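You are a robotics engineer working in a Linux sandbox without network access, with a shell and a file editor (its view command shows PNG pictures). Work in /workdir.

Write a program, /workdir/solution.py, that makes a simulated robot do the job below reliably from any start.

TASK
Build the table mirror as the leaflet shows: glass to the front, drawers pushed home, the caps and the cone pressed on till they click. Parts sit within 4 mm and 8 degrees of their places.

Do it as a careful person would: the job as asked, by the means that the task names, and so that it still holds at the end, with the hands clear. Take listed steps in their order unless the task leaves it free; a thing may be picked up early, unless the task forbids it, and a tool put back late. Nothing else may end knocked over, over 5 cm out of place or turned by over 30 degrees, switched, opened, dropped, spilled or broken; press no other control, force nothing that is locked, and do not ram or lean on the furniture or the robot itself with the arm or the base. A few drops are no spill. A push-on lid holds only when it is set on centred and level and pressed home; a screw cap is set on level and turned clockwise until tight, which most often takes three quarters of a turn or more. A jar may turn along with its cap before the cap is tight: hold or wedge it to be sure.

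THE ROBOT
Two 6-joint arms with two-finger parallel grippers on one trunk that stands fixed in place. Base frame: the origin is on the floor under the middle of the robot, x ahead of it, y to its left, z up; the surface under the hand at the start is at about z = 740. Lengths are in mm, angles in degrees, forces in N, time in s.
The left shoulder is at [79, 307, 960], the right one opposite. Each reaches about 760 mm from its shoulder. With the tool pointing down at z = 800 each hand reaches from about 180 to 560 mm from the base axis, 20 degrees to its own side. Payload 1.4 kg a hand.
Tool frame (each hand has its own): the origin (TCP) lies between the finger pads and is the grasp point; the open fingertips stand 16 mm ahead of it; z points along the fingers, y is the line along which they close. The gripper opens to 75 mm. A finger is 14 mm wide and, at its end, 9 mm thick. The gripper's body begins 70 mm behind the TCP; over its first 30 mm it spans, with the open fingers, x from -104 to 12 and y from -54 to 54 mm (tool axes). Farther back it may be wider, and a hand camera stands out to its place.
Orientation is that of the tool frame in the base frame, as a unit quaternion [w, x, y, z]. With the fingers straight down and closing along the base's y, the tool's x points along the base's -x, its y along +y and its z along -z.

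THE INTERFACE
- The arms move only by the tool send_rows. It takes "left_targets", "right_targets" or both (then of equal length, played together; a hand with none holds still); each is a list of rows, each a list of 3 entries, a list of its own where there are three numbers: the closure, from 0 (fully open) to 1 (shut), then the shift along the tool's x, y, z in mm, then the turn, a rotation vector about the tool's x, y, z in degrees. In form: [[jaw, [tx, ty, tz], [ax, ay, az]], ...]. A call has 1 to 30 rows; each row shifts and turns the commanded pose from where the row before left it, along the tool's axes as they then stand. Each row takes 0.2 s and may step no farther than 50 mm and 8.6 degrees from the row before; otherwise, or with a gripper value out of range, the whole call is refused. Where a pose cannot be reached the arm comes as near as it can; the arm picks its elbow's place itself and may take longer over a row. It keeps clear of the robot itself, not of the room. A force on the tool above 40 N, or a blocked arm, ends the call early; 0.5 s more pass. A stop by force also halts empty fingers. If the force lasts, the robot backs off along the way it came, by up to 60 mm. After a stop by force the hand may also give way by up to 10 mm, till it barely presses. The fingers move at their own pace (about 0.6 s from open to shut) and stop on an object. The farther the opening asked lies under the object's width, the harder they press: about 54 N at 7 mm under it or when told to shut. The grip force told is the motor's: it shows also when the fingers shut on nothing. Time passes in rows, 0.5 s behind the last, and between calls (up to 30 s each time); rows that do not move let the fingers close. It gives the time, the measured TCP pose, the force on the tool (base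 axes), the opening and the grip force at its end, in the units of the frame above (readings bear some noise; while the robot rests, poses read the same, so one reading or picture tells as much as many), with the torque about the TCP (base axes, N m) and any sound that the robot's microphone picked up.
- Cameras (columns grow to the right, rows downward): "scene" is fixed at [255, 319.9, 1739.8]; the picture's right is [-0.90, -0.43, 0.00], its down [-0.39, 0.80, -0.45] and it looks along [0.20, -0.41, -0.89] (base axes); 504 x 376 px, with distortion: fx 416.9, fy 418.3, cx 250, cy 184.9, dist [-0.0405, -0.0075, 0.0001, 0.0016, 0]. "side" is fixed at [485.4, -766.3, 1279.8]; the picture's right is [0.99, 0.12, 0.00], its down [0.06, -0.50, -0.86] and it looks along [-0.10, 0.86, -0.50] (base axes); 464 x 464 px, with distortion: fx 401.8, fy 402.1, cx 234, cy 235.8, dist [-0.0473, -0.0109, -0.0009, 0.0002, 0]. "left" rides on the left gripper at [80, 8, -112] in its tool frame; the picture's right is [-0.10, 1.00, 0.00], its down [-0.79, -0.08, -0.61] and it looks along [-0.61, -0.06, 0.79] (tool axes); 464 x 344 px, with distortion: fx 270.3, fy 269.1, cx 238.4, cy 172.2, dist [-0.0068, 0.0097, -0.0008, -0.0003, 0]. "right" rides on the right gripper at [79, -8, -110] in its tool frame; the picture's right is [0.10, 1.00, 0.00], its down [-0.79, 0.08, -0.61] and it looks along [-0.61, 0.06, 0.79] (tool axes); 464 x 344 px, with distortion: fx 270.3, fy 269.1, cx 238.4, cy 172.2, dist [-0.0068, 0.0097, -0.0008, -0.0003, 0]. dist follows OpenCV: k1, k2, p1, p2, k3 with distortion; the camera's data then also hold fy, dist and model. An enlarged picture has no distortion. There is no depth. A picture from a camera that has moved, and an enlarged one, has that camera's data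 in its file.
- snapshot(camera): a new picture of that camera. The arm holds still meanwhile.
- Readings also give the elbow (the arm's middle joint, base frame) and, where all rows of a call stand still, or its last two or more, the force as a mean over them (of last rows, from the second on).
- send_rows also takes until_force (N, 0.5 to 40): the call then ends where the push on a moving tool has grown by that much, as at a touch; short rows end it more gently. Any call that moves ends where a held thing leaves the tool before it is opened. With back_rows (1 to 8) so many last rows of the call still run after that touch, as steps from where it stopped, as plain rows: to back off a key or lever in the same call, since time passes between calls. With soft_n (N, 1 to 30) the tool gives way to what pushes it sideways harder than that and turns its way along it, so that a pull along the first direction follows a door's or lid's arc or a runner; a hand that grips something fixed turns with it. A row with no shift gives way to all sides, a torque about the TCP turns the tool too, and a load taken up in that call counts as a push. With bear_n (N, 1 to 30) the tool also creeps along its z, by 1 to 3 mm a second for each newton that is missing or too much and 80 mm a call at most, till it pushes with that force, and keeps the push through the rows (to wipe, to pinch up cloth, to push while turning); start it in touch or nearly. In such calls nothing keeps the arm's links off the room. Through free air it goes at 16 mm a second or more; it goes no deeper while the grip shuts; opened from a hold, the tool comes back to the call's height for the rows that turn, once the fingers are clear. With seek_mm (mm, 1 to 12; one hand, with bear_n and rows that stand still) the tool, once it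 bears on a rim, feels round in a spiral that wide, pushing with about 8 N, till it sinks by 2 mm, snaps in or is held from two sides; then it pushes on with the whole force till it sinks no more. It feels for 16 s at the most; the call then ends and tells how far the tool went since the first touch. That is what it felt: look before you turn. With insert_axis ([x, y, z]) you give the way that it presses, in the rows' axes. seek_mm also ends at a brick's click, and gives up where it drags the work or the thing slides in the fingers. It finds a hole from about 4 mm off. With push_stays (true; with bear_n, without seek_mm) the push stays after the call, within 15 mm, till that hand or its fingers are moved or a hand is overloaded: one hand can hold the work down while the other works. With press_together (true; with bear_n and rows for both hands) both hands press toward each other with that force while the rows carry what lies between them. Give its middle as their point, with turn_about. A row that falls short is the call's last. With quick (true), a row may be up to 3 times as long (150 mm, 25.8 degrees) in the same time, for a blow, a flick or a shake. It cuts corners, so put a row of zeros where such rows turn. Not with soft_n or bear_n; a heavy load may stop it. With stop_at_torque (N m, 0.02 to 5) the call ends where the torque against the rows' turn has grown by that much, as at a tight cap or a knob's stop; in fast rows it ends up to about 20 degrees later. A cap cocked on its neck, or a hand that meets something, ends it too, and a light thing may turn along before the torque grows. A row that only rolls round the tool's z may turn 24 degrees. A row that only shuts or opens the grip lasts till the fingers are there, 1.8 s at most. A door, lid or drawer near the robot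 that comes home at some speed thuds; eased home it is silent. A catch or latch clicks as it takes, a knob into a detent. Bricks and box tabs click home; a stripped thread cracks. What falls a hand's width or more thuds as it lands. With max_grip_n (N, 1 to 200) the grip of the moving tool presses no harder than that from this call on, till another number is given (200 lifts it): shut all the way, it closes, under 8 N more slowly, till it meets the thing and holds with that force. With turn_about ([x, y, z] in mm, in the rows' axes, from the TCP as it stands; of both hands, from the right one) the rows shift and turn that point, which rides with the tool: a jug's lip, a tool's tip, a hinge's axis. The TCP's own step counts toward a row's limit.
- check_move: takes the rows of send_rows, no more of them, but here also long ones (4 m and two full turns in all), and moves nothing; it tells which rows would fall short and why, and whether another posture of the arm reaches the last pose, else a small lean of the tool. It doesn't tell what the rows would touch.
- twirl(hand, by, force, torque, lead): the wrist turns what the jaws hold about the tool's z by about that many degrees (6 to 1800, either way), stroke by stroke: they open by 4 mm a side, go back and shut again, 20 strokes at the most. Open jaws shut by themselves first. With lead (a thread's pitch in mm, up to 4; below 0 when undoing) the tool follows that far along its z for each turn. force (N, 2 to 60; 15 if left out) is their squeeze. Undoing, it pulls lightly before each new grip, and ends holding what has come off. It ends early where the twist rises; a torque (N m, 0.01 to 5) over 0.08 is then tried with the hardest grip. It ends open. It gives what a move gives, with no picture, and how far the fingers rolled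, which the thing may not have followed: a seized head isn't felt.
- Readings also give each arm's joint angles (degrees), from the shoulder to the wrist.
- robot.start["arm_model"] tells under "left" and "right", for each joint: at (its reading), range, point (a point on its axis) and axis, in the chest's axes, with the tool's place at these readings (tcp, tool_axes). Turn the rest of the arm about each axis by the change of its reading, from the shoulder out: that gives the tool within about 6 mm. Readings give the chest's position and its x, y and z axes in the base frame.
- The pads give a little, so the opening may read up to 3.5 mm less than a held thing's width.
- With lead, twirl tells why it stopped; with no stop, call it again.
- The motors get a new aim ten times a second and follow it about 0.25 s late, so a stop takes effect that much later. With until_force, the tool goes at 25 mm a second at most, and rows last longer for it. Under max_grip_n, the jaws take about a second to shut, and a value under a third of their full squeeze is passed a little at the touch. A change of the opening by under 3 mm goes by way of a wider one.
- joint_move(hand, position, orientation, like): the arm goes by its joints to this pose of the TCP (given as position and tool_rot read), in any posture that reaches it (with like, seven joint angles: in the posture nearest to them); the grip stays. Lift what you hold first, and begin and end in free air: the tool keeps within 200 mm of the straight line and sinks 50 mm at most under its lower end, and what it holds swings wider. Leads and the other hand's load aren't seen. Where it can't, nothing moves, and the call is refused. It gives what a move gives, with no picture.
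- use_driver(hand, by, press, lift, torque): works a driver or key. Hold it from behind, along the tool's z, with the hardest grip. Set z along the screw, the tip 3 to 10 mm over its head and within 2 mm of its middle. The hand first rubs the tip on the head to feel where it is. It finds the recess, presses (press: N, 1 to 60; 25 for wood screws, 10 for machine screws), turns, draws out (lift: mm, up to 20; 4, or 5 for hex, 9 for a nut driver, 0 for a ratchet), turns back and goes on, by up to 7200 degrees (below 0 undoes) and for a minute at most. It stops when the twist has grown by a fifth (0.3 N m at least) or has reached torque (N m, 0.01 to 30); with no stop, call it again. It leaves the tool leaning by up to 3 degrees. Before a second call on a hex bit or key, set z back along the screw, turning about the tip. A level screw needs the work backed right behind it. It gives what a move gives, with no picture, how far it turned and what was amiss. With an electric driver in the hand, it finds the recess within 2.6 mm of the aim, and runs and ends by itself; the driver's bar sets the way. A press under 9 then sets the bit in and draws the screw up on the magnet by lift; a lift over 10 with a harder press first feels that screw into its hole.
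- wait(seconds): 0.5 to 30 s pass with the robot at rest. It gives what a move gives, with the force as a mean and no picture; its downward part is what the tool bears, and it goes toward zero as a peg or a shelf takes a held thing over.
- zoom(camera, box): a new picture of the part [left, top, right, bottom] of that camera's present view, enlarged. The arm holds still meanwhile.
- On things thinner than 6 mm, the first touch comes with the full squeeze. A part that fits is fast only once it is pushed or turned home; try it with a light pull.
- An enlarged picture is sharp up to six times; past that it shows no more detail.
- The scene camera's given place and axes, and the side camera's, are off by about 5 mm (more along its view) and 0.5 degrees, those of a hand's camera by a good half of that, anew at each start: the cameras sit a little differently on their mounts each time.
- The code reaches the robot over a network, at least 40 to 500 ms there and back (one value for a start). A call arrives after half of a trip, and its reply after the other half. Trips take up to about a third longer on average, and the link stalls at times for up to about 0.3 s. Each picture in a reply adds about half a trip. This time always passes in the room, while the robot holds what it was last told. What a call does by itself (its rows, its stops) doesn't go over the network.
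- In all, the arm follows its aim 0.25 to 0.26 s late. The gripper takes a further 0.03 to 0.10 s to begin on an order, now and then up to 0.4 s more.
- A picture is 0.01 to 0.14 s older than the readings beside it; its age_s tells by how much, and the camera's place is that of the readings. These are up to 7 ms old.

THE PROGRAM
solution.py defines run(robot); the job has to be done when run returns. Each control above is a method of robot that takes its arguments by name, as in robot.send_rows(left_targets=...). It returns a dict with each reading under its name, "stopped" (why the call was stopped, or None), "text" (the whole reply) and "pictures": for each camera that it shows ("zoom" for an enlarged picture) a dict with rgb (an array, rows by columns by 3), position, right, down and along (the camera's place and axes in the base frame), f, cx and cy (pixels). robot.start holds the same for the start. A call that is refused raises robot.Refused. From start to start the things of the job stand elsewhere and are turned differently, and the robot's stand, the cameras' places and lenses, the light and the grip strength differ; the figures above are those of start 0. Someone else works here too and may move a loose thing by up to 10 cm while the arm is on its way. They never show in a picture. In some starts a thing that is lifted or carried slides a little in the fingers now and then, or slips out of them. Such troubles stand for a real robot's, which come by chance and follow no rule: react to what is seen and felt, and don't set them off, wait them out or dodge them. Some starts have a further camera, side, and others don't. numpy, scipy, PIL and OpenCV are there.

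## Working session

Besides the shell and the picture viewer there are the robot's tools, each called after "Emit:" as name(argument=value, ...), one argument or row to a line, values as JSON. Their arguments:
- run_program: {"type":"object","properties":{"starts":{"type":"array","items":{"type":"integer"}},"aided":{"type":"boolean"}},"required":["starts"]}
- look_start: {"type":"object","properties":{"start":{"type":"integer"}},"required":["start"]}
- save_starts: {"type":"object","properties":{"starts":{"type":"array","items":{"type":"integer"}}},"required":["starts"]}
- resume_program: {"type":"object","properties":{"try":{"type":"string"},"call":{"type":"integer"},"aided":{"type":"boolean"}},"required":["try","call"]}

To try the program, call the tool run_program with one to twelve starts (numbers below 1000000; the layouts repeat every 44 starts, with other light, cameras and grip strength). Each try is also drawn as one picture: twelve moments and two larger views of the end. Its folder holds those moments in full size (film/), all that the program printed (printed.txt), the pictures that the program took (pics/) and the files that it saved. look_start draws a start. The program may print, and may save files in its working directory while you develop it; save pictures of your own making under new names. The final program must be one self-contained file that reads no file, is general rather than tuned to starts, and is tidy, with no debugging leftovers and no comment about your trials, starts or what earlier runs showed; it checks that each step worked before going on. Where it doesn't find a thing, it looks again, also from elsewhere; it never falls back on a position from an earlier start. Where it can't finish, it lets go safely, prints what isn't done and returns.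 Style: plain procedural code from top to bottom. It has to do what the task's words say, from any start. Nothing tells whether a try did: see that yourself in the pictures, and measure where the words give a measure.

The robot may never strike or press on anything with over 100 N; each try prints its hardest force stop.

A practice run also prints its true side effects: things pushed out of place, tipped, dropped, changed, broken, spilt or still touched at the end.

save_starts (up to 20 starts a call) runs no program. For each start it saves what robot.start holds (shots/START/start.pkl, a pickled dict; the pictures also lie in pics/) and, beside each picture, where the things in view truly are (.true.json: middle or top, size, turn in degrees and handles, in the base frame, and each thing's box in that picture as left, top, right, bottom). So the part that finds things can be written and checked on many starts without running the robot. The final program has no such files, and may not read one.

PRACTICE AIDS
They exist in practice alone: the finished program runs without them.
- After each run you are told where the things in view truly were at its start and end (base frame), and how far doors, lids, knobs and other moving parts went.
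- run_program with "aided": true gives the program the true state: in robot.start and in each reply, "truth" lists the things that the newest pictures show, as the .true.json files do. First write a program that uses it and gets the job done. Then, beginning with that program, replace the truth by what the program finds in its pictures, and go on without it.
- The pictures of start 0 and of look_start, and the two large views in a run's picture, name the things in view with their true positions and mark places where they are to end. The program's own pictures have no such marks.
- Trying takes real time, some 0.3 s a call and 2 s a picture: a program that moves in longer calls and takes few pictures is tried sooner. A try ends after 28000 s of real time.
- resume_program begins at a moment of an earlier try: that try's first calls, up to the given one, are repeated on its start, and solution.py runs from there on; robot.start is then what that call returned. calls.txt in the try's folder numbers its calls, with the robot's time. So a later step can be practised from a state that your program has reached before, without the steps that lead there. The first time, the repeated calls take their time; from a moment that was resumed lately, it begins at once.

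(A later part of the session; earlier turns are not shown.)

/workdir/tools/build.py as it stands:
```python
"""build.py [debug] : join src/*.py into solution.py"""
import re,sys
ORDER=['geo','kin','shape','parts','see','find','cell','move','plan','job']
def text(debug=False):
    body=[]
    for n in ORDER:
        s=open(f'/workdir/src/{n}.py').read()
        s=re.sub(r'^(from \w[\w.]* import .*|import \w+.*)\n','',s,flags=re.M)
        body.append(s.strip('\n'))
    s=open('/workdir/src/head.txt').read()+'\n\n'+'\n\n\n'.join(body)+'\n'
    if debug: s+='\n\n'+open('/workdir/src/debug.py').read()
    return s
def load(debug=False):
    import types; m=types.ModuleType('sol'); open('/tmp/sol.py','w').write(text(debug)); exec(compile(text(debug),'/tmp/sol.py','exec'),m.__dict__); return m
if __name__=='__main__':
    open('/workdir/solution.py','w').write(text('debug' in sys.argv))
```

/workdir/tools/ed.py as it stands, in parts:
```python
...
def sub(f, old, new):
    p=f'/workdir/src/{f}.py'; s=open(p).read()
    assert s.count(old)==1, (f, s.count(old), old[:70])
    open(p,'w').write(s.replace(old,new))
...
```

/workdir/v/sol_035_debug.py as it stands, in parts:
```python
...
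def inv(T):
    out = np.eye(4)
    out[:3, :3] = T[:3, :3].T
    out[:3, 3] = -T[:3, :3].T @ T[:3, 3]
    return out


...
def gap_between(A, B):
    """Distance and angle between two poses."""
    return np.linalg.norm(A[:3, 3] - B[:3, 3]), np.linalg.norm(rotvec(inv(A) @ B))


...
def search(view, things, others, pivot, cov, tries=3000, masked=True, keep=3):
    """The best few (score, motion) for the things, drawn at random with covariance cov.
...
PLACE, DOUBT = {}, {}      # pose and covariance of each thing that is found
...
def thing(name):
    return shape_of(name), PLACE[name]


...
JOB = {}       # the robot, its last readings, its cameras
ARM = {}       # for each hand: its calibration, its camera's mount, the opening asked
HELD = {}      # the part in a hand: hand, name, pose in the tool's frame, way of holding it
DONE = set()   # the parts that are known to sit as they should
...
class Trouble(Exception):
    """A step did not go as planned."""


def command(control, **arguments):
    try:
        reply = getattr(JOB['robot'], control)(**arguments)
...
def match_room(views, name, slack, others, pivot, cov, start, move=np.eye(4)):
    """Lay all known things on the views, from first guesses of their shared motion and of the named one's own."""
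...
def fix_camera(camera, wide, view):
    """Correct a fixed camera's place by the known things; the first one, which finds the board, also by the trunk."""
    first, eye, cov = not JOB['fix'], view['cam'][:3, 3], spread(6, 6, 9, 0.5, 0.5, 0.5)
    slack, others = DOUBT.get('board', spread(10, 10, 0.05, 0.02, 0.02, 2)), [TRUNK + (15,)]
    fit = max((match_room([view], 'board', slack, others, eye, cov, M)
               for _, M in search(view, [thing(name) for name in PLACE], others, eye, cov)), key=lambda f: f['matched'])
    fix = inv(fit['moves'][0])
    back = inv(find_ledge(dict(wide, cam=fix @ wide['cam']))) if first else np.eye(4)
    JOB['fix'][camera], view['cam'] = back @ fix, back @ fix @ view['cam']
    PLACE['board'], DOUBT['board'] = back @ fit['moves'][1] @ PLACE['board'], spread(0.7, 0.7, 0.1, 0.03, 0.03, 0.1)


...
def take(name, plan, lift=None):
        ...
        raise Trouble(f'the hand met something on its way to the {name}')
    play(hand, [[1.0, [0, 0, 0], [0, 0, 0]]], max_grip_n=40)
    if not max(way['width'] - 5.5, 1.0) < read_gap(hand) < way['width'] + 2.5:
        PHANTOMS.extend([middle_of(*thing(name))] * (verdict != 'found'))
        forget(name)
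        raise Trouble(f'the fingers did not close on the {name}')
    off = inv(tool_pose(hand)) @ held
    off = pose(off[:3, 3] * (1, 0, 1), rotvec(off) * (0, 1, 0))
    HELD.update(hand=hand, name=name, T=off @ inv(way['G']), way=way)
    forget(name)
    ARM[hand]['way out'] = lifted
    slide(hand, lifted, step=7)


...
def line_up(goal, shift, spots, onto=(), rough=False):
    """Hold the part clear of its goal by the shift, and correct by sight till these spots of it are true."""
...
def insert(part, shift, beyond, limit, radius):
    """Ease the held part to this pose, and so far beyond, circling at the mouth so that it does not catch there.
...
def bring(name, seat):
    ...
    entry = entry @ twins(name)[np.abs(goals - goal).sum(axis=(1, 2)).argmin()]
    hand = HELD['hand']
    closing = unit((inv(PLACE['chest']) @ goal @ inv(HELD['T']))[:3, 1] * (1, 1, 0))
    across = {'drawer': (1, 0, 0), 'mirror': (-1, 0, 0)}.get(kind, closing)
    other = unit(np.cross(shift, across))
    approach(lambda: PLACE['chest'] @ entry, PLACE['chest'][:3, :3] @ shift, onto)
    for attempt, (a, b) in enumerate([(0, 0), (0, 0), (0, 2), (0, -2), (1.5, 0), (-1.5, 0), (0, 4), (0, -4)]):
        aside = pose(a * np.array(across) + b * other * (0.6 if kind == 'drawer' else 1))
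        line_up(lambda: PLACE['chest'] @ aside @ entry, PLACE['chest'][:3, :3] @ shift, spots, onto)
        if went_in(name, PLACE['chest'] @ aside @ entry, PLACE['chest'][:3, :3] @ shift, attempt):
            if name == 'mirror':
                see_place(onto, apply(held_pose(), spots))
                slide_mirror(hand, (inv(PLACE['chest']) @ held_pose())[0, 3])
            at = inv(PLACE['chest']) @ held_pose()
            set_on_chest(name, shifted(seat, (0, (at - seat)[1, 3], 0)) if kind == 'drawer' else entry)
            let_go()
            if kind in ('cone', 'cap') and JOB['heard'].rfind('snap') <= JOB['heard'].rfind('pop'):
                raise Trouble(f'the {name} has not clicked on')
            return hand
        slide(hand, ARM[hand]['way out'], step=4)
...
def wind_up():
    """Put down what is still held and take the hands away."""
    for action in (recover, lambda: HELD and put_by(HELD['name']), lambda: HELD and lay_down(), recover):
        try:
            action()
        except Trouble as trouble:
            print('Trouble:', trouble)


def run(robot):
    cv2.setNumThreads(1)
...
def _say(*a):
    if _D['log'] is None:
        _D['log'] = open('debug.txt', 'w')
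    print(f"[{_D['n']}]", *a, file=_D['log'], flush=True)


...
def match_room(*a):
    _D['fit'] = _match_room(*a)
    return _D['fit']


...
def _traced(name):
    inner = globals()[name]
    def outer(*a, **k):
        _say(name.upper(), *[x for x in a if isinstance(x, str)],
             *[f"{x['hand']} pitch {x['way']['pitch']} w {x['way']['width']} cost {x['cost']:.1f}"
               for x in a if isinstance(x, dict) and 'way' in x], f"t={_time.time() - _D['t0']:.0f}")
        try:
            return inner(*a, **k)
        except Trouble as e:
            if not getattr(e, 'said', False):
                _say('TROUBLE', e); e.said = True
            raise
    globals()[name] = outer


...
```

```bash
cd /workdir; cat tools/ed.py; cat src/find.py
```

```text
"""sub(file, old, new): exact single replacement in src/"""
def sub(f, old, new):
    p=f'/workdir/src/{f}.py'; s=open(p).read()
    assert s.count(old)==1, (f, s.count(old), old[:70])
    open(p,'w').write(s.replace(old,new))
def between(f, a, b, new):
    p=f'/workdir/src/{f}.py'; s=open(p).read()
    i=s.index(a); j=s.index(b,i+1) if b else len(s)
    open(p,'w').write(s[:i]+new+s[j:])
from see import *
from parts import *


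# ---------------------------------------------------------------- finding the parts in a view

PLACE, DOUBT = {}, {}      # pose and covariance of each thing that is found
SEATED = {}                # the parts that are on the chest, with their poses in its frame
UNSURE = set()             # the parts that were lost and have only been seen from afar since
PHANTOMS = []              # where a part seemed to be and was not
PARTS = ['chest', 'mirror', 'post 1', 'post 2', *DRAWERS, 'dish', 'cone', 'cap 1', 'cap 2']
FOUND = 0.33               # least score of a fit that counts
TRUNK = (SHAPES['trunk'], np.eye(4))


def thing(name):
    return shape_of(name), PLACE[name]


def riders_of(name):
    """What moves along with a thing, as (shape, pose in its frame)."""
    return [(shape_of(n), T) for n, T in SEATED.items() if name == 'chest']


def screens(but=(), grow=1.5):
    """What may hide a thing, as (shape, pose, margin)."""
    return [thing(name) + (grow,) for name in PLACE if name != 'board' and name not in but]


def lies_flat(name):
    return name in PLACE and tilt_of(PLACE[name]) > 45


def body_of(name):
    """The names that move as one with a thing."""
    return [name, *SEATED] if name == 'chest' else [name]


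def unsteady():
    """The parts on the chest whose places there are not sure."""
    return [name for name in SEATED if name not in DONE or name == 'mirror']


def firm_body(name):
    return [thing(other) for other in body_of(name) if other not in unsteady()]


def leeway(name, across, turn):
    """A covariance for a thing that may have been pushed about on what it stands on."""
    upright = kind_of(name) in ROUND and PLACE[name][2, 2] > 0.9
    tilt = turn * (0.04 if name == 'chest' else 0.15)
    return spread(across, across, 0.15 * across, tilt, tilt, 0.01 if upright else turn)


def settle_on(name, T, cov):
    PLACE[name] = T
    DOUBT[name] = cov + leeway(name, 0.6, 0.4)
    if name == 'chest':
        level, doubt = support(shape_of(name), pose(T[:3, 3], (0, 0, yaw_of(T))))
        PLACE[name] = level if doubt[0] < 1 else T
        PLACE.update({rider: PLACE[name] @ seat for rider, seat in SEATED.items()})


def set_on_chest(name, seat):
    SEATED[name], PLACE[name] = seat, PLACE['chest'] @ seat


def unseat(name):
    """Count a part that was on the chest as loose again."""
    DONE.discard(name)
    if SEATED.pop(name, None) is not None:
        DOUBT[name] = leeway(name, 2, 2) + spread(0, 0, 1.5, 2, 2, 0)


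def forget(name):
    for lost in body_of(name):
        PLACE.pop(lost, None)


def covered(view, things, grow, but=None):
    """Mask of the pixels on the things' solids, but for those of one colour."""
    mask = np.zeros(view['rgb'].shape[:2], np.uint8)
    for shape, T in things:
        for solid, colour in zip(shape['solids'], shape['colours']):
            uv, depth = project(view, apply(T, solid))
            if depth.min() > 10 and colour != but:
                cv2.fillConvexPoly(mask, cv2.convexHull(uv.round().astype(np.int32)), 1)
    return cv2.dilate(mask, np.ones((2 * grow + 1,) * 2, np.uint8)) > 0


def cast_seen(view, others):
    """The camera's colour cast, as the felt shows it where nothing hides it."""
    pts = apply(PLACE['board'], box(np.linspace(-280, 280, 40), np.linspace(-130, 130, 20), (0,)))
    pts = pts[in_picture(view, project(view, pts)[0])]
    u, v = project(view, pts[unhidden(view, pts, [], others)])[0].round().astype(int).T
    a, b, light = (channel[v, u] for channel in chroma(view['rgb']))
    offs, cast = np.c_[a, b][(light > 3.7) & (light < 5.2)] - COLOURS['felt'][:2], view['cast']
    for gate in (0.13, 0.09, 0.09):
        felt = offs[(np.abs(offs - cast) < gate).all(axis=1)]
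        if len(felt) > max(30, 0.25 * len(offs)):
            cast = np.median(felt, axis=0).tolist()
    return cast


def find_board(view):
    """The pose of the rectangle that best matches the felt in the view, or None, and the colour cast under which it does."""
    cell, n, best = 5.0, 301, (0.2, None, (0, 0))
    grid = box((np.arange(n) - n // 2) * cell, (np.arange(n) - n // 2) * cell, (0,))
    frames = [pose((450, 0, FELT_Z), (0, 0, yaw)) for yaw in range(-135, -44, 3)]
    maps = [project(view, apply(T, grid))[0].reshape(n, n, 2).astype(np.float32) for T in frames]
    for cast in ((0, 0), (0.08, -0.08), (-0.08, 0.08), (-0.07, -0.07)):
        tinted = dict(view, cast=cast)
        felt = colour_map(tinted, 'felt')
        fills = [cv2.blur(cv2.remap(felt, at, None, cv2.INTER_LINEAR), (int(300 / cell), int(600 / cell))) for at in maps]
        frame, spot = divmod(np.argmax(fills), n * n)
        T = frames[frame] @ pose(grid[spot])
        fit = locate([tinted], [(SHAPES['board'], T)], [TRUNK + (15,)], spread(12, 12, 2, 0.3, 0.3, 2.5), 3000)
        best = max(best, (fit['score'], fit['move'] @ T, cast), key=lambda option: option[0])
    return best[1:]


def find_ledge(view):
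    """The shift at which a fixed camera's view shows the front edge of the robot's trunk."""
    ledge, cov = [[(SHAPES['ledge'], np.eye(4))]], spread(9, 0.01, 0.01, 0.01, 0.01, 0.5)
    fits = [adjust([view], ledge, [EXACT], [], np.array([160.0, 0, 860]), cov, [pose((x, 0, 0)), np.eye(4)], (1.6, 1.3, 1.1))
            for x in range(-18, 19, 6)]
    return max(fits, key=lambda fit: fit['share'][0] - (fit['moves'][0][0, 3] / 40) ** 2)['moves'][0]


def lies_over(name, point):
    return name in PLACE and (np.abs(apply(inv(PLACE[name]), point)[:2]) < shape_of(name)['half'][:2]).all()


def beyond_board(pts):
    """How far the points lie outside the board's edge."""
    return (np.abs(apply(inv(PLACE['board']), pts)[..., :2]) - (300, 150)).max(axis=-1)


def support(shape, T):
    """The pose let down on what is under it, and its doubt in height and tilt."""
    corners = apply(T, shape['corners'])
    over = beyond_board(corners)
    down = shifted(T, (0, 0, -corners[:, 2].min() + shape['feet'] * max(T[2, 2], 0)))
    for name, height in TOPS.items():
        if shape is not shape_of(name) and lies_over(name, middle_of(shape, T)):
            return shifted(down, (0, 0, FELT_Z + height)), (2.0 if name == 'chest' else 7.0, 4.0, 4.0)
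    balanced = shape is not SHAPES['chest'] and beyond_board(middle_of(shape, T)) < -12
    if over.max() < 8 or over.min() > 0 or balanced:
        return shifted(down, (0, 0, FELT_Z if over.min() < 0 else TABLE_Z)), (0.3, 0.4, 0.4)
    tilt = 0.6 * np.degrees(np.arctan(8 / np.ptp(shape['corners'][:, :2], axis=0).min() * 2))
    return shifted(down, (0, 0, FELT_Z - 2)), (2.0, tilt, tilt)


def blobs(view, name, count):
    """The rays to where the most of a thing's colour lies that no known thing accounts for, near the board."""
    colour, size, height = PATCHES[kind_of(name)]
    white = colour == 'white'
    like = colour_map(view, colour or name.split()[0]) * ~covered(view, [s[:2] for s in screens()], 1, None if white else 'white')
    if 'mask' in view:
        like *= ~view['mask']
    rows, cols = like.shape
    pixels = box(np.arange(cols), np.arange(rows), (0,))[:, :2]
    where = at_height(view, pixels, FELT_Z + height)
    near = (np.abs(apply(inv(PLACE['board']), where)[:, :2]) < ((330, 215) if white else (420, 330))).all(axis=1)
    scale = view['K'][0, 0] / np.median(project(view, where[near])[1]) if near.any() else 1.0
    fine, coarse = (cv2.GaussianBlur(like, (0, 0), s * size * scale) for s in (0.3, 0.8))
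    like = (fine - 0.8 * coarse) * near.reshape(cols, rows).T
    peaks = (like == cv2.dilate(like, np.ones((int(0.8 * size * scale) | 1,) * 2, np.uint8))) & (like > 0.02)
    peaks = np.flatnonzero(peaks.T)
    peaks = peaks[np.argsort(-like.T.ravel()[peaks])[:count]]
    return [(spot, view['cam'][:3, 3] - spot) for spot in where[peaks]]


def spots_on(rays, height):
    """Where the rays, each a point and a direction, pass so high over the felt or over the chest."""
    low, high = ([p + d * (FELT_Z + top + height - p[2]) / d[2] for p, d in rays] for top in (0, CHEST_TOP))
    return [spot for spot in low if not lies_over('chest', spot)] + [spot for spot in high if lies_over('chest', spot)]


def guesses(name, rays, fallen):
    """Poses, with covariances, in which a thing may stand in the stand or on the rays, or lie there after a fall."""
    shape, kind = shape_of(name), kind_of(name)
    out = [(PLACE['stand'] @ seat, spread(1.5, 1.5, 0.5, 2, 2, 2)) for seat in STAND_SEATS.get(kind, []) if 'stand' in PLACE]
    across = 0.15 * PATCHES[kind][1] + 2
    for turn in [(0, 0, 0)] * (fallen or kind not in STAND_SEATS) + FALLEN.get(kind, []) * fallen:
        step = 360 if kind in ROUND and turn[0] % 180 == 0 else 30 if kind in ROUND else 15
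        height = np.ptp(apply(pose(turn=turn), shape['corners'])[:, 2]) / 2 if fallen else PATCHES[kind][2]
        for spot in spots_on(rays, height):
            for yaw in range(0, 360, step):
                T = pose(turn=(0, 0, yaw)) @ pose(turn=turn)
                T, doubt = support(shape, shifted(T, spot - apply(T, shape['middle'])))
                doubt = np.maximum(doubt, np.array([3, 5, 5]) * any(turn))
                out.append((T, spread(across, across, *doubt, 0.4 * step if step < 360 else 0.01)))
    return out


def seek(views, name, rays, fallen):
    """Search the views for a thing, and settle on the pose that the most of its edges speak for."""
    forget(name)
    shape, others = shape_of(name), screens()
    body = [(shape, np.eye(4))] + riders_of(name)
    taken = [middle_of(*thing(other)) for other in PLACE if other not in ('board', 'stand')]
    ranked, tried, best = [], [], 0
    for T, cov in guesses(name, rays, fallen):
        if all(np.linalg.norm(middle_of(shape, T) - p) > 12 for p in taken + PHANTOMS):
            for score, M in search(views[-1], moved(T, body), others, middle_of(shape, T), cov, 300, keep=0):
                ranked.append((score + 0.03 * T[2, 2], M @ T, cov))
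    for _, T, cov in sorted(ranked, key=lambda r: -r[0]):
        if len(tried) < (14 if fallen else 5) and not any(np.less(gap_between(T, other), (8, 25)).all() for other in tried):
            tried.append(T)
            fit = locate(views, moved(T, body), others, cov, 600)
            whole = sum(outline(view, moved(T, body), border=-500)[2].sum() for view in views)
            merit = fit['amount'] * (fit['score'] * (1 + 0.05 * T[2, 2]) - 0.3)
            phantom = any(np.linalg.norm(middle_of(shape, fit['move'] @ T) - p) < 8 + shape['radius'] / 3 for p in PHANTOMS)
            if fit['score'] * min(1, 1.4 * fit['amount'] / whole) > FOUND and merit > best and not phantom:
                best = merit
                settle_on(name, fit['move'] @ T, fit['cov'])


def joined(tiles, pts, mm_per_px):
    """One view of the space round the points, upright to the board, from pictures of one fixed camera."""
    eye, middle = tiles[0]['cam'][:3, 3], (pts.min(axis=0) + pts.max(axis=0)) / 2
    along = unit(middle - eye)
    down = unit(np.cross(along, PLACE['board'][:3, 0]))
    cam = shifted(np.eye(4), eye)
    cam[:3, :3] = np.c_[np.cross(down, along), down, along]
    f = np.linalg.norm(middle - eye) / mm_per_px
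    c = apply(inv(cam), pts)
    uv = f * c[:, :2] / c[:, 2:]
    K = np.array([[f, 0, -uv[:, 0].min()], [0, f, -uv[:, 1].min()], [0, 0, 1]])
    size = tuple(int(n) for n in np.ptp(uv, axis=0))
    total = weight = 0
    for tile in tiles:
        H = K @ cam[:3, :3].T @ tile['cam'][:3, :3] @ np.linalg.inv(tile['K'])
        inset = [np.minimum(np.arange(n), np.arange(n)[::-1]) for n in tile['size'][::-1]]
        w = (np.minimum.outer(*inset).clip(0, 25) * (tile['K'][0, 0] / f) ** 6).astype(np.float32)
        w = cv2.warpPerspective(w, H, size)[..., None] + 1e-12
        total = total + w * cv2.warpPerspective(tile['rgb'], H, size, flags=cv2.INTER_CUBIC, borderMode=cv2.BORDER_REPLICATE)
        weight = weight + w
    return view_of((total / weight).astype(np.uint8), K, cam)
```

```bash
cd /workdir; python3 - <<'E'
import sys; sys.path.insert(0,'tools')
from ed import *
sub('job',"""    HELD.update(hand=hand, name=name, T=off @ inv(way['G']), way=way)
""","""    HELD.update(hand=hand, name=name, T=off @ inv(way['G']), taken=off @ inv(way['G']), way=way)
""")
sub('job',"""        line_up(lambda: PLACE['chest'] @ aside @ entry, PLACE['chest'][:3, :3] @ shift, spots, onto)
""","""        line_up(lambda: PLACE['chest'] @ aside @ entry, PLACE['chest'][:3, :3] @ shift, spots, onto)
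        if attempt and name != 'mirror' and gap_between(HELD['taken'], HELD['T'])[1] > 12:     # wrenched round in the fingers
            break
""")
sub('cell',"HELD = {}      # the part in a hand: hand, name, pose in the tool's frame, way of holding it","HELD = {}      # the part in a hand: hand, name, pose in the tool's frame now and as taken, way of holding it")
sub('cell',"""    fit = max((match_room([view], 'board', slack, others, eye, cov, M)
               for _, M in search(view, [thing(name) for name in PLACE], others, eye, cov)), key=lambda f: f['matched'])
""","""    starts = [M for _, M in search(view, [thing(name) for name in PLACE], others, eye, cov)] or [np.eye(4)]
    fit = max((match_room([view], 'board', slack, others, eye, cov, M) for M in starts), key=lambda f: f['matched'])
""")
sub('cell','''    """A step did not go as planned."""
''','''    """A step did not go as planned."""


SETBACKS = (Trouble, LookupError, ValueError)     # a fit or a plan may also come up empty
''')
sub('job',"""        except Trouble as trouble:
            print('Trouble:', trouble)


""","""        except SETBACKS as trouble:
            print('Trouble:', trouble)


""")
sub('job',"""        except Trouble as trouble:
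            print('Trouble:', trouble)
            JOB['troubles'] += 1""","""        except SETBACKS as trouble:
            print('Trouble:', trouble)
            JOB['troubles'] += 1""")
sub('debug',"""            raise
    globals()[name] = outer""","""            raise
        except Exception as e:
            if not getattr(e, 'said', False):
                _say('CRASH', _tb.format_exc()); e.said = True
            raise
    globals()[name] = outer""")
E
python3 tools/build.py debug; cat tools/brief.sh; ls hook.py 2>&1
```

```text
#!/bin/sh
# brief.sh RUNDIR : main events
grep -E "TAKE|TROUBLE|STUCK|WENT_IN|MEASURE|END|Error|MUCH|PUSH_HOME" runs/$1/debug.txt | sed 's/  */ /g; s/\[ /[/g; s/ \]/]/g; s/ t=[0-9]*$//; s/ inchest \[[^]]*\]//; s/ True / /; s/(\([0-9.]*\),[0-9.]*,\([0-9]*\))/(\2)/; s/ est .*//; s/ drawer//' | grep -v "${2:-XXX}" | cut -c1-130
ls: cannot access 'hook.py': No such file or directory
```

Emit:
run_program(
  starts=[65,71,104,102,105,90,98,99],
)

```text
start 65: the program ran to its end; ended at 999 s after 579 calls; force stops 0; side effects: none; picture: runs/036_start65/film.png
truly, at the start (base frame, mm): cream drawer chest middle [378.0, 11.0, 785.0], turned -28.0 degrees; green mini drawer middle [284.0, 289.0, 765.0], turned -94.0 degrees; pink mini drawer middle [431.0, 279.0, 765.0], turned -94.0 degrees; purple mini drawer middle [278.0, 199.0, 765.0], turned -94.0 degrees; gold mirror post middle [339.0, -136.0, 805.0], turned -94.0 degrees; gold mirror post middle [333.0, -216.0, 805.0], turned -94.0 degrees; round pink mirror middle [426.0, -182.0, 812.0], turned -94.0 degrees; blue earring dish middle [482.0, 175.0, 756.0], turned -153.0 degrees; white post cap middle [240.0, -104.0, 759.0], turned -94.0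 degrees; white post cap middle [236.0, -164.0, 759.0], turned -94.0 degrees; yellow ring cone middle [239.0, -214.0, 773.0], turned 4.0 degrees; wooden parts stand middle [381.0, -179.0, 781.0], turned -94.0 degrees; green felt board middle [339.0, 30.0, 744.0], turned -94.0 degrees; folded lilac t-shirt middle [369.0, -484.0, 769.0], turned -89.0 degrees; folded lilac t-shirt middle [386.0, -479.0, 749.0], turned -91.0 degrees; table mirror leaflet middle [669.0, -46.0, 873.0], turned -95.0 degrees
truly, at the end (base frame, mm): cream drawer chest middle [376.0, 41.0, 785.0], turned -144.0 degrees; green mini drawer middle [423.0, 85.0, 777.0], turned -145.0 degrees; pink mini drawer middle [372.0, 47.0, 777.0], turned -144.0 degrees; purple mini drawer middle [320.0, 8.0, 777.0], turned -144.0 degrees; gold mirror post middle [331.0, -24.0, 853.0], turned 36.0 degrees; gold mirror post middle [451.0, 64.0, 853.0], turned -143.0 degrees; round pink mirror middle [392.0, 20.0, 885.0], turned -144.0 degrees; blue earring dish middle [396.0, 80.0, 808.0], turned 78.0 degrees; white post cap middle [331.0, -24.0, 910.0], turned 122.0 degrees; white post cap middle [451.0, 64.0, 910.0], turned 108.0 degrees; yellow ring cone middle [323.0, 29.0, 825.0], turned -169.0 degrees; folded lilac t-shirt middle [369.0, -484.0, 769.0], turned -89.0 degrees; folded lilac t-shirt middle [386.0, -479.0, 749.0], turned -91.0 degrees; white washing basket middle [425.0, 490.0, 785.0], turned 180.0 degrees; lilac t-shirt middle [448.0, 498.0, 788.0]; wooden parts stand middle [381.0, -179.0, 781.0], turned -94.0 degrees
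Trouble: the purple drawer does not go into its seat
The mirror is built.

start 71: the program ran to its end; ended at 804 s after 547 calls; force stops 0; side effects: none; picture: runs/036_start71/film.png
truly, at the start (base frame, mm): cream drawer chest middle [507.0, 55.0, 785.0], turned 166.0 degrees; green mini drawer middle [440.0, 299.0, 765.0], turned -95.0 degrees; pink mini drawer middle [587.0, 287.0, 765.0], turned -95.0 degrees; purple mini drawer middle [433.0, 209.0, 765.0], turned -95.0 degrees; gold mirror post middle [488.0, -127.0, 805.0], turned -95.0 degrees; gold mirror post middle [481.0, -206.0, 805.0], turned -95.0 degrees; round pink mirror middle [574.0, -174.0, 812.0], turned -95.0 degrees; blue earring dish middle [361.0, 70.0, 756.0], turned 84.0 degrees; white post cap middle [390.0, -94.0, 759.0], turned -95.0 degrees; white post cap middle [385.0, -153.0, 759.0], turned -95.0 degrees; yellow ring cone middle [380.0, -213.0, 773.0], turned -95.0 degrees; green felt board middle [491.0, 39.0, 744.0], turned -95.0 degrees; folded lilac t-shirt middle [519.0, -484.0, 769.0], turned -89.0 degrees; folded lilac t-shirt middle [536.0, -479.0, 749.0], turned -91.0 degrees
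truly, at the end (base frame, mm): cream drawer chest middle [468.0, 35.0, 785.0], turned -95.0 degrees; green mini drawer middle [467.0, 99.0, 777.0], turned -95.0 degrees; pink mini drawer middle [461.0, 35.0, 777.0], turned -96.0 degrees; purple mini drawer middle [456.0, -29.0, 777.0], turned -96.0 degrees; gold mirror post middle [488.0, -41.0, 853.0], turned -95.0 degrees; gold mirror post middle [501.0, 106.0, 853.0], turned -95.0 degrees; round pink mirror middle [495.0, 33.0, 885.0], turned -95.0 degrees; blue earring dish middle [453.0, 76.0, 808.0], turned 19.0 degrees; white post cap middle [488.0, -41.0, 910.0], turned -85.0 degrees; white post cap middle [501.0, 106.0, 910.0], turned -115.0 degrees; yellow ring cone middle [442.0, -13.0, 825.0], turned -160.0 degrees; folded lilac t-shirt middle [519.0, -484.0, 769.0], turned -89.0 degrees
Trouble: not well seated: mirror
The mirror is built.

start 104: the program ran to its end; ended at 922 s after 560 calls; force stops 0; side effects: none; picture: runs/036_start104/film.png
truly, at the start (base frame, mm): cream drawer chest middle [307.0, 34.0, 785.0], turned 1.0 degrees; green mini drawer middle [242.0, 265.0, 765.0], turned -90.0 degrees; pink mini drawer middle [389.0, 264.0, 765.0], turned -90.0 degrees; purple mini drawer middle [237.0, 162.0, 765.0], turned 19.0 degrees; gold mirror post middle [322.0, -156.0, 805.0], turned -90.0 degrees; gold mirror post middle [322.0, -236.0, 805.0], turned -90.0 degrees; round pink mirror middle [412.0, -196.0, 812.0], turned -90.0 degrees; blue earring dish middle [462.0, -41.0, 756.0], turned -94.0 degrees; white post cap middle [223.0, -130.0, 759.0], turned -90.0 degrees; white post cap middle [222.0, -190.0, 759.0], turned -90.0 degrees; yellow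 ring cone middle [222.0, -250.0, 773.0], turned -90.0 degrees; wooden parts stand middle [367.0, -196.0, 781.0], turned -90.0 degrees; green felt board middle [313.0, 9.0, 744.0], turned -90.0 degrees; table mirror leaflet middle [633.0, 14.0, 873.0], turned -82.0 degrees; folded lilac t-shirt middle [369.0, -484.0, 769.0], turned -89.0 degrees; folded lilac t-shirt middle [386.0, -479.0, 749.0], turned -91.0 degrees
truly, at the end (base frame, mm): cream drawer chest middle [402.0, 14.0, 785.0], turned -88.0 degrees; green mini drawer middle [393.0, 78.0, 777.0], turned -87.0 degrees; pink mini drawer middle [395.0, 15.0, 777.0], turned -88.0 degrees; purple mini drawer middle [397.0, -49.0, 777.0], turned -88.0 degrees; gold mirror post middle [426.0, 88.0, 854.0], turned -88.0 degrees; gold mirror post middle [430.0, -59.0, 853.0], turned -88.0 degrees; round pink mirror middle [428.0, 15.0, 885.0], turned -88.0 degrees; blue earring dish middle [381.0, 53.0, 808.0], turned -79.0 degrees; white post cap middle [430.0, -59.0, 910.0], turned -164.0 degrees; white post cap middle [426.0, 87.0, 910.0], turned -44.0 degrees; yellow ring cone middle [381.0, -36.0, 825.0], turned 123.0 degrees; folded lilac t-shirt middle [369.0, -484.0, 769.0], turned -89.0 degrees; folded lilac t-shirt middle [386.0, -479.0, 749.0], turned -91.0 degrees; wooden parts stand middle [367.0, -196.0, 781.0], turned -90.0 degrees; white washing basket middle [425.0, 490.0, 785.0], turned -180.0 degrees; lilac t-shirt middle [447.0, 498.0, 788.0]
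Trouble: not well seated: green drawer
Trouble: the cone cannot be put there as it lies in the fingers
The mirror is built.

start 102: the program ran to its end; ended at 830 s after 533 calls; force stops 0; side effects: none; picture: runs/036_start102/film.png
truly, at the start (base frame, mm): cream drawer chest middle [495.0, -69.0, 785.0], turned 29.0 degrees; green mini drawer middle [413.0, 198.0, 765.0], turned -89.0 degrees; pink mini drawer middle [559.0, 210.0, 765.0], turned 101.0 degrees; purple mini drawer middle [414.0, 108.0, 765.0], turned -89.0 degrees; gold mirror post middle [500.0, -221.0, 805.0], turned -89.0 degrees; gold mirror post middle [500.0, -301.0, 805.0], turned -89.0 degrees; round pink mirror middle [590.0, -260.0, 812.0], turned -89.0 degrees; blue earring dish middle [642.0, 111.0, 754.0], turned 60.0 degrees; white post cap middle [399.0, -197.0, 759.0], turned -89.0 degrees; white post cap middle [400.0, -257.0, 759.0], turned -89.0 degrees; yellow ring cone middle [401.0, -317.0, 773.0], turned -89.0 degrees; white washing basket middle [575.0, 390.0, 785.0], turned 180.0 degrees; lilac t-shirt middle [598.0, 398.0, 788.0]; folded lilac t-shirt middle [519.0, -584.0, 769.0], turned -89.0 degrees; folded lilac t-shirt middle [536.0, -579.0, 749.0], turned -91.0 degrees
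truly, at the end (base frame, mm): cream drawer chest middle [456.0, -78.0, 785.0], turned -130.0 degrees; green mini drawer middle [491.0, -23.0, 777.0], turned -131.0 degrees; pink mini drawer middle [451.0, -73.0, 777.0], turned -131.0 degrees; purple mini drawer middle [410.0, -122.0, 777.0], turned -129.0 degrees; gold mirror post middle [428.0, -151.0, 853.0], turned -130.0 degrees; gold mirror post middle [524.0, -38.0, 853.0], turned 50.0 degrees; round pink mirror middle [477.0, -94.0, 885.0], turned -130.0 degrees; blue earring dish middle [467.0, -36.0, 808.0], turned 3.0 degrees; white post cap middle [428.0, -151.0, 910.0], turned -100.0 degrees; white post cap middle [524.0, -38.0, 910.0], turned -55.0 degrees; yellow ring cone middle [407.0, -102.0, 825.0], turned 156.0 degrees
Trouble: the chest is not seen where it was
Trouble: the pink drawer has left the fingers
The mirror is built.

start 105: the program ran to its end; ended at 968 s after 472 calls; force stops 0; side effects: none; picture: runs/036_start105/film.png
truly, at the start (base frame, mm): cream drawer chest middle [533.0, 34.0, 785.0], turned -83.0 degrees; green mini drawer middle [387.0, 224.0, 765.0], turned -59.0 degrees; pink mini drawer middle [538.0, 214.0, 765.0], turned -90.0 degrees; purple mini drawer middle [391.0, 123.0, 765.0], turned -90.0 degrees; gold mirror post middle [474.0, -207.0, 805.0], turned -90.0 degrees; gold mirror post middle [474.0, -287.0, 805.0], turned -90.0 degrees; round pink mirror middle [564.0, -246.0, 812.0], turned -90.0 degrees; blue earring dish middle [388.0, -18.0, 756.0], turned -113.0 degrees; white post cap middle [374.0, -182.0, 759.0], turned -90.0 degrees; white post cap middle [374.0, -242.0, 759.0], turned -90.0 degrees; yellow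 ring cone middle [374.0, -302.0, 773.0], turned -90.0 degrees; wooden parts stand middle [519.0, -246.0, 781.0], turned -90.0 degrees; green felt board middle [464.0, -42.0, 744.0], turned -90.0 degrees; folded lilac t-shirt middle [519.0, -534.0, 769.0], turned -89.0 degrees; folded lilac t-shirt middle [536.0, -529.0, 749.0], turned -91.0 degrees
truly, at the end (base frame, mm): cream drawer chest middle [467.0, -49.0, 785.0], turned -90.0 degrees; green mini drawer middle [460.0, 16.0, 777.0], turned -91.0 degrees; pink mini drawer middle [460.0, -48.0, 777.0], turned -90.0 degrees; purple mini drawer middle [460.0, -112.0, 777.0], turned -91.0 degrees; gold mirror post middle [493.0, -123.0, 854.0], turned -90.0 degrees; gold mirror post middle [493.0, 26.0, 853.0], turned -90.0 degrees; round pink mirror middle [493.0, -49.0, 885.0], turned -90.0 degrees; blue earring dish middle [447.0, -8.0, 808.0], turned -98.0 degrees; white post cap middle [493.0, -123.0, 910.0], turned -119.0 degrees; white post cap middle [493.0, 26.0, 910.0], turned -15.0 degrees; yellow ring cone middle [445.0, -99.0, 825.0], turned -165.0 degrees
Trouble: the dish is not seen where it was
The mirror is built.

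start 90: the program ran to its end; ended at 788 s after 468 calls; force stops 0; side effects: none; picture: runs/036_start90/film.png
truly, at the start (base frame, mm): cream drawer chest middle [433.0, 42.0, 785.0], turned 171.0 degrees; green mini drawer middle [422.0, 273.0, 765.0], turned -93.0 degrees; pink mini drawer middle [569.0, 265.0, 765.0], turned -93.0 degrees; purple mini drawer middle [417.0, 184.0, 765.0], turned -93.0 degrees; gold mirror post middle [480.0, -151.0, 805.0], turned -93.0 degrees; gold mirror post middle [475.0, -231.0, 805.0], turned -93.0 degrees; round pink mirror middle [568.0, -196.0, 812.0], turned -93.0 degrees; blue earring dish middle [701.0, 305.0, 748.0], turned -9.0 degrees; white post cap middle [363.0, -130.0, 759.0], turned 160.0 degrees; white post cap middle [378.0, -180.0, 759.0], turned -93.0 degrees; yellow ring cone middle [375.0, -240.0, 773.0], turned -93.0 degrees; white washing basket middle [575.0, 490.0, 785.0], turned 180.0 degrees; folded lilac t-shirt middle [519.0, -484.0, 769.0], turned -89.0 degrees; lilac t-shirt middle [598.0, 498.0, 788.0]; folded lilac t-shirt middle [536.0, -479.0, 749.0], turned -91.0 degrees
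truly, at the end (base frame, mm): cream drawer chest middle [468.0, 12.0, 785.0], turned -94.0 degrees; green mini drawer middle [463.0, 76.0, 777.0], turned -94.0 degrees; pink mini drawer middle [461.0, 13.0, 777.0], turned -93.0 degrees; purple mini drawer middle [458.0, -51.0, 777.0], turned -94.0 degrees; gold mirror post middle [490.0, -63.0, 853.0], turned -94.0 degrees; gold mirror post middle [499.0, 84.0, 853.0], turned -94.0 degrees; round pink mirror middle [495.0, 11.0, 885.0], turned -94.0 degrees; blue earring dish middle [453.0, 53.0, 808.0], turned -43.0 degrees; white post cap middle [490.0, -63.0, 910.0], turned 172.0 degrees; white post cap middle [499.0, 84.0, 910.0], turned -83.0 degrees; yellow ring cone middle [443.0, -36.0, 825.0], turned -157.0 degrees; folded lilac t-shirt middle [519.0, -484.0, 769.0], turned -89.0 degrees
The mirror is built.

start 98: the program ran to its end; ended at 806 s after 487 calls; force stops 0; side effects: none; picture: runs/036_start98/film.png
truly, at the start (base frame, mm): cream drawer chest middle [581.0, 146.0, 785.0], turned 60.0 degrees; green mini drawer middle [409.0, 332.0, 765.0], turned 65.0 degrees; pink mini drawer middle [560.0, 315.0, 765.0], turned -90.0 degrees; purple mini drawer middle [413.0, 225.0, 765.0], turned -90.0 degrees; gold mirror post middle [495.0, -105.0, 805.0], turned -90.0 degrees; gold mirror post middle [495.0, -185.0, 805.0], turned -90.0 degrees; round pink mirror middle [585.0, -145.0, 812.0], turned -90.0 degrees; blue earring dish middle [433.0, -30.0, 756.0], turned -95.0 degrees; white post cap middle [395.0, -80.0, 759.0], turned -90.0 degrees; white post cap middle [397.0, -150.0, 759.0], turned -102.0 degrees; yellow ring cone middle [395.0, -200.0,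 773.0], turned -90.0 degrees; green felt board middle [485.0, 60.0, 744.0], turned -90.0 degrees; wooden parts stand middle [540.0, -145.0, 781.0], turned -90.0 degrees; folded lilac t-shirt middle [519.0, -434.0, 769.0], turned -89.0 degrees; folded lilac t-shirt middle [536.0, -429.0, 749.0], turned -91.0 degrees
truly, at the end (base frame, mm): cream drawer chest middle [473.0, 51.0, 785.0], turned -90.0 degrees; green mini drawer middle [467.0, 115.0, 777.0], turned -91.0 degrees; pink mini drawer middle [465.0, 50.0, 777.0], turned -90.0 degrees; purple mini drawer middle [466.0, -13.0, 777.0], turned -91.0 degrees; gold mirror post middle [500.0, 124.0, 854.0], turned -90.0 degrees; gold mirror post middle [499.0, -24.0, 853.0], turned -90.0 degrees; round pink mirror middle [500.0, 49.0, 885.0], turned -90.0 degrees; blue earring dish middle [453.0, 90.0, 808.0], turned -110.0 degrees; white post cap middle [499.0, -23.0, 910.0], turned -60.0 degrees; white post cap middle [500.0, 124.0, 910.0], turned -116.0 degrees; yellow ring cone middle [451.0, 1.0, 825.0], turned -165.0 degrees; folded lilac t-shirt middle [519.0, -434.0, 769.0], turned -89.0 degrees; folded lilac t-shirt middle [536.0, -429.0, 749.0], turned -91.0 degrees
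Trouble: the mirror lies too far out for this grip
The mirror is built.

start 99: the program ran to its end; ended at 814 s after 495 calls; force stops 0; side effects: none; picture: runs/036_start99/film.png
truly, at the start (base frame, mm): cream drawer chest middle [458.0, 1.0, 785.0], turned 71.0 degrees; green mini drawer middle [468.0, 243.0, 765.0], turned -92.0 degrees; pink mini drawer middle [615.0, 238.0, 765.0], turned -92.0 degrees; purple mini drawer middle [465.0, 153.0, 765.0], turned -92.0 degrees; gold mirror post middle [535.0, -180.0, 805.0], turned -92.0 degrees; gold mirror post middle [532.0, -260.0, 805.0], turned -92.0 degrees; round pink mirror middle [624.0, -223.0, 812.0], turned -92.0 degrees; blue earring dish middle [602.0, -46.0, 756.0], turned 106.0 degrees; white post cap middle [436.0, -151.0, 759.0], turned -92.0 degrees; white post cap middle [453.0, -202.0, 759.0], turned 73.0 degrees; yellow ring cone middle [451.0, -289.0, 773.0], turned 0.0 degrees; white washing basket middle [625.0, 440.0, 785.0], turned 180.0 degrees; lilac t-shirt middle [648.0, 448.0, 788.0]; wooden parts stand middle [579.0, -221.0, 781.0], turned -92.0 degrees; green felt board middle [531.0, -15.0, 744.0], turned -92.0 degrees
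truly, at the end (base frame, mm): cream drawer chest middle [472.0, -28.0, 785.0], turned -112.0 degrees; green mini drawer middle [489.0, 34.0, 777.0], turned -113.0 degrees; pink mini drawer middle [465.0, -25.0, 777.0], turned -112.0 degrees; purple mini drawer middle [442.0, -84.0, 777.0], turned -112.0 degrees; gold mirror post middle [468.0, -106.0, 853.0], turned -112.0 degrees; gold mirror post middle [524.0, 31.0, 853.0], turned -112.0 degrees; round pink mirror middle [496.0, -39.0, 885.0], turned -112.0 degrees; blue earring dish middle [469.0, 17.0, 808.0], turned 40.0 degrees; white post cap middle [468.0, -107.0, 910.0], turned -114.0 degrees; white post cap middle [524.0, 31.0, 910.0], turned 111.0 degrees; yellow ring cone middle [433.0, -66.0, 825.0], turned -113.0 degrees
The mirror is built.
```

```bash
cd /workdir; ls runs/036_start65; cat runs/036_start65/printed.txt | head; for s in 65 104 71; do echo == $s; sh tools/brief.sh 036_start$s "MEASURE\|TAKE\|WENT_IN\|PUSH_HOME"; done
```

```text
calls.txt
dbg
debug.txt
film
film.png
pics
printed.txt
replies.pkl
solution.py
states.pkl
Trouble: the purple drawer does not go into its seat
The mirror is built.
== 65
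[84] chest moved MUCH [-0.5 -2.7 0. 0. 0. -0.1]
[89] held purple slid MUCH [0.1 0.2 -3.2 -0.1 -16.8 0.3] r[17.2 -0.3 -0.3]
[104] STUCK purple []
[131] purple moved MUCH [-2.3 1.9 3. -0.2 0.1 -0.1] r[0. -0.2 49.6]
[131] TROUBLE the purple does not go into its seat
[184] STUCK purple []
[467] mirror moved MUCH [-0.2 3.4 0.3 0.1 -0.5 -0.1] r[-0.1 0.3 49.9]
[579] END t=1489 cpu=127
== 104
[41] dish moved MUCH [3.8 -1.2 0.6 -7.6 16.5 -0.] r[-3.3 0.4 1.3]
[44] dish moved MUCH [-4. 0.7 2.3 1.3 -0.5 -0.] r[-2. -0.2 1.3]
[129] chest moved MUCH [2.6 -2.1 0. 0. 0. 2.]
[270] TROUBLE not well seated: green
[301] held cone slid MUCH [0.5 -0.1 3.3 -3.4 -6.5 -0.4] r[6.5 -4.4 59.5]
[301] TROUBLE the cone cannot be put there as it lies in the fingers
[319] held cone slid MUCH [-2.4 -2.1 -0.9 -7.6 8.1 -0.1] r[12.7 -2.9 -121.9]
[337] dish moved MUCH [-0.5 -2.1 0.6 -0.1 0.1 -0.] r[-0.1 -0.6 -2.]
[371] post 2 moved MUCH [-1.3 1.3 -0.2 0.2 2.1 2.4] r[0. -1.5 -2.]
[454] chest moved MUCH [-3. 1.9 0. 0. 0. 0.9]
[493] held cap 2 slid MUCH [0.6 -0. -1.4 0.1 2.9 0.] r[-0.4 2.5 15.7]
[560] END t=1318 cpu=125
== 71
[55] dish moved MUCH [2.5 0.5 0.3 -0.1 -0.2 -0.] r[0.3 0.1 159.]
[267] dish moved MUCH [-0.3 2.1 0. 0.2 -0.1 0.] r[0.4 -0. 60.1]
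[306] post 1 moved MUCH [0.2 -4. 0.5 -0.4 0.3 -8.5] r[0.2 0.5 -7.1]
[318] held post 1 slid MUCH [-0.3 -0.1 1.1 -0.1 -3.9 0.] r[-6.2 0.2 -179.7]
[339] post 2 moved MUCH [-0.6 -1.6 0.4 -0. 0.7 2.8] r[0.1 -0.4 3.3]
[374] mirror moved MUCH [-0.4 2.7 0.6 0.4 1.6 -0.3] r[0.2 0.3 0.]
[383] held mirror slid MUCH [-0.6 -0. 3.4 -0. 12.8 -0.] r[-0.3 -13. 0.4]
[396] STUCK mirror []
[428] TROUBLE not well seated: mirror
[509] STUCK cap 1 []
[520] STUCK cap 1 []
[547] END t=1277 cpu=106
```

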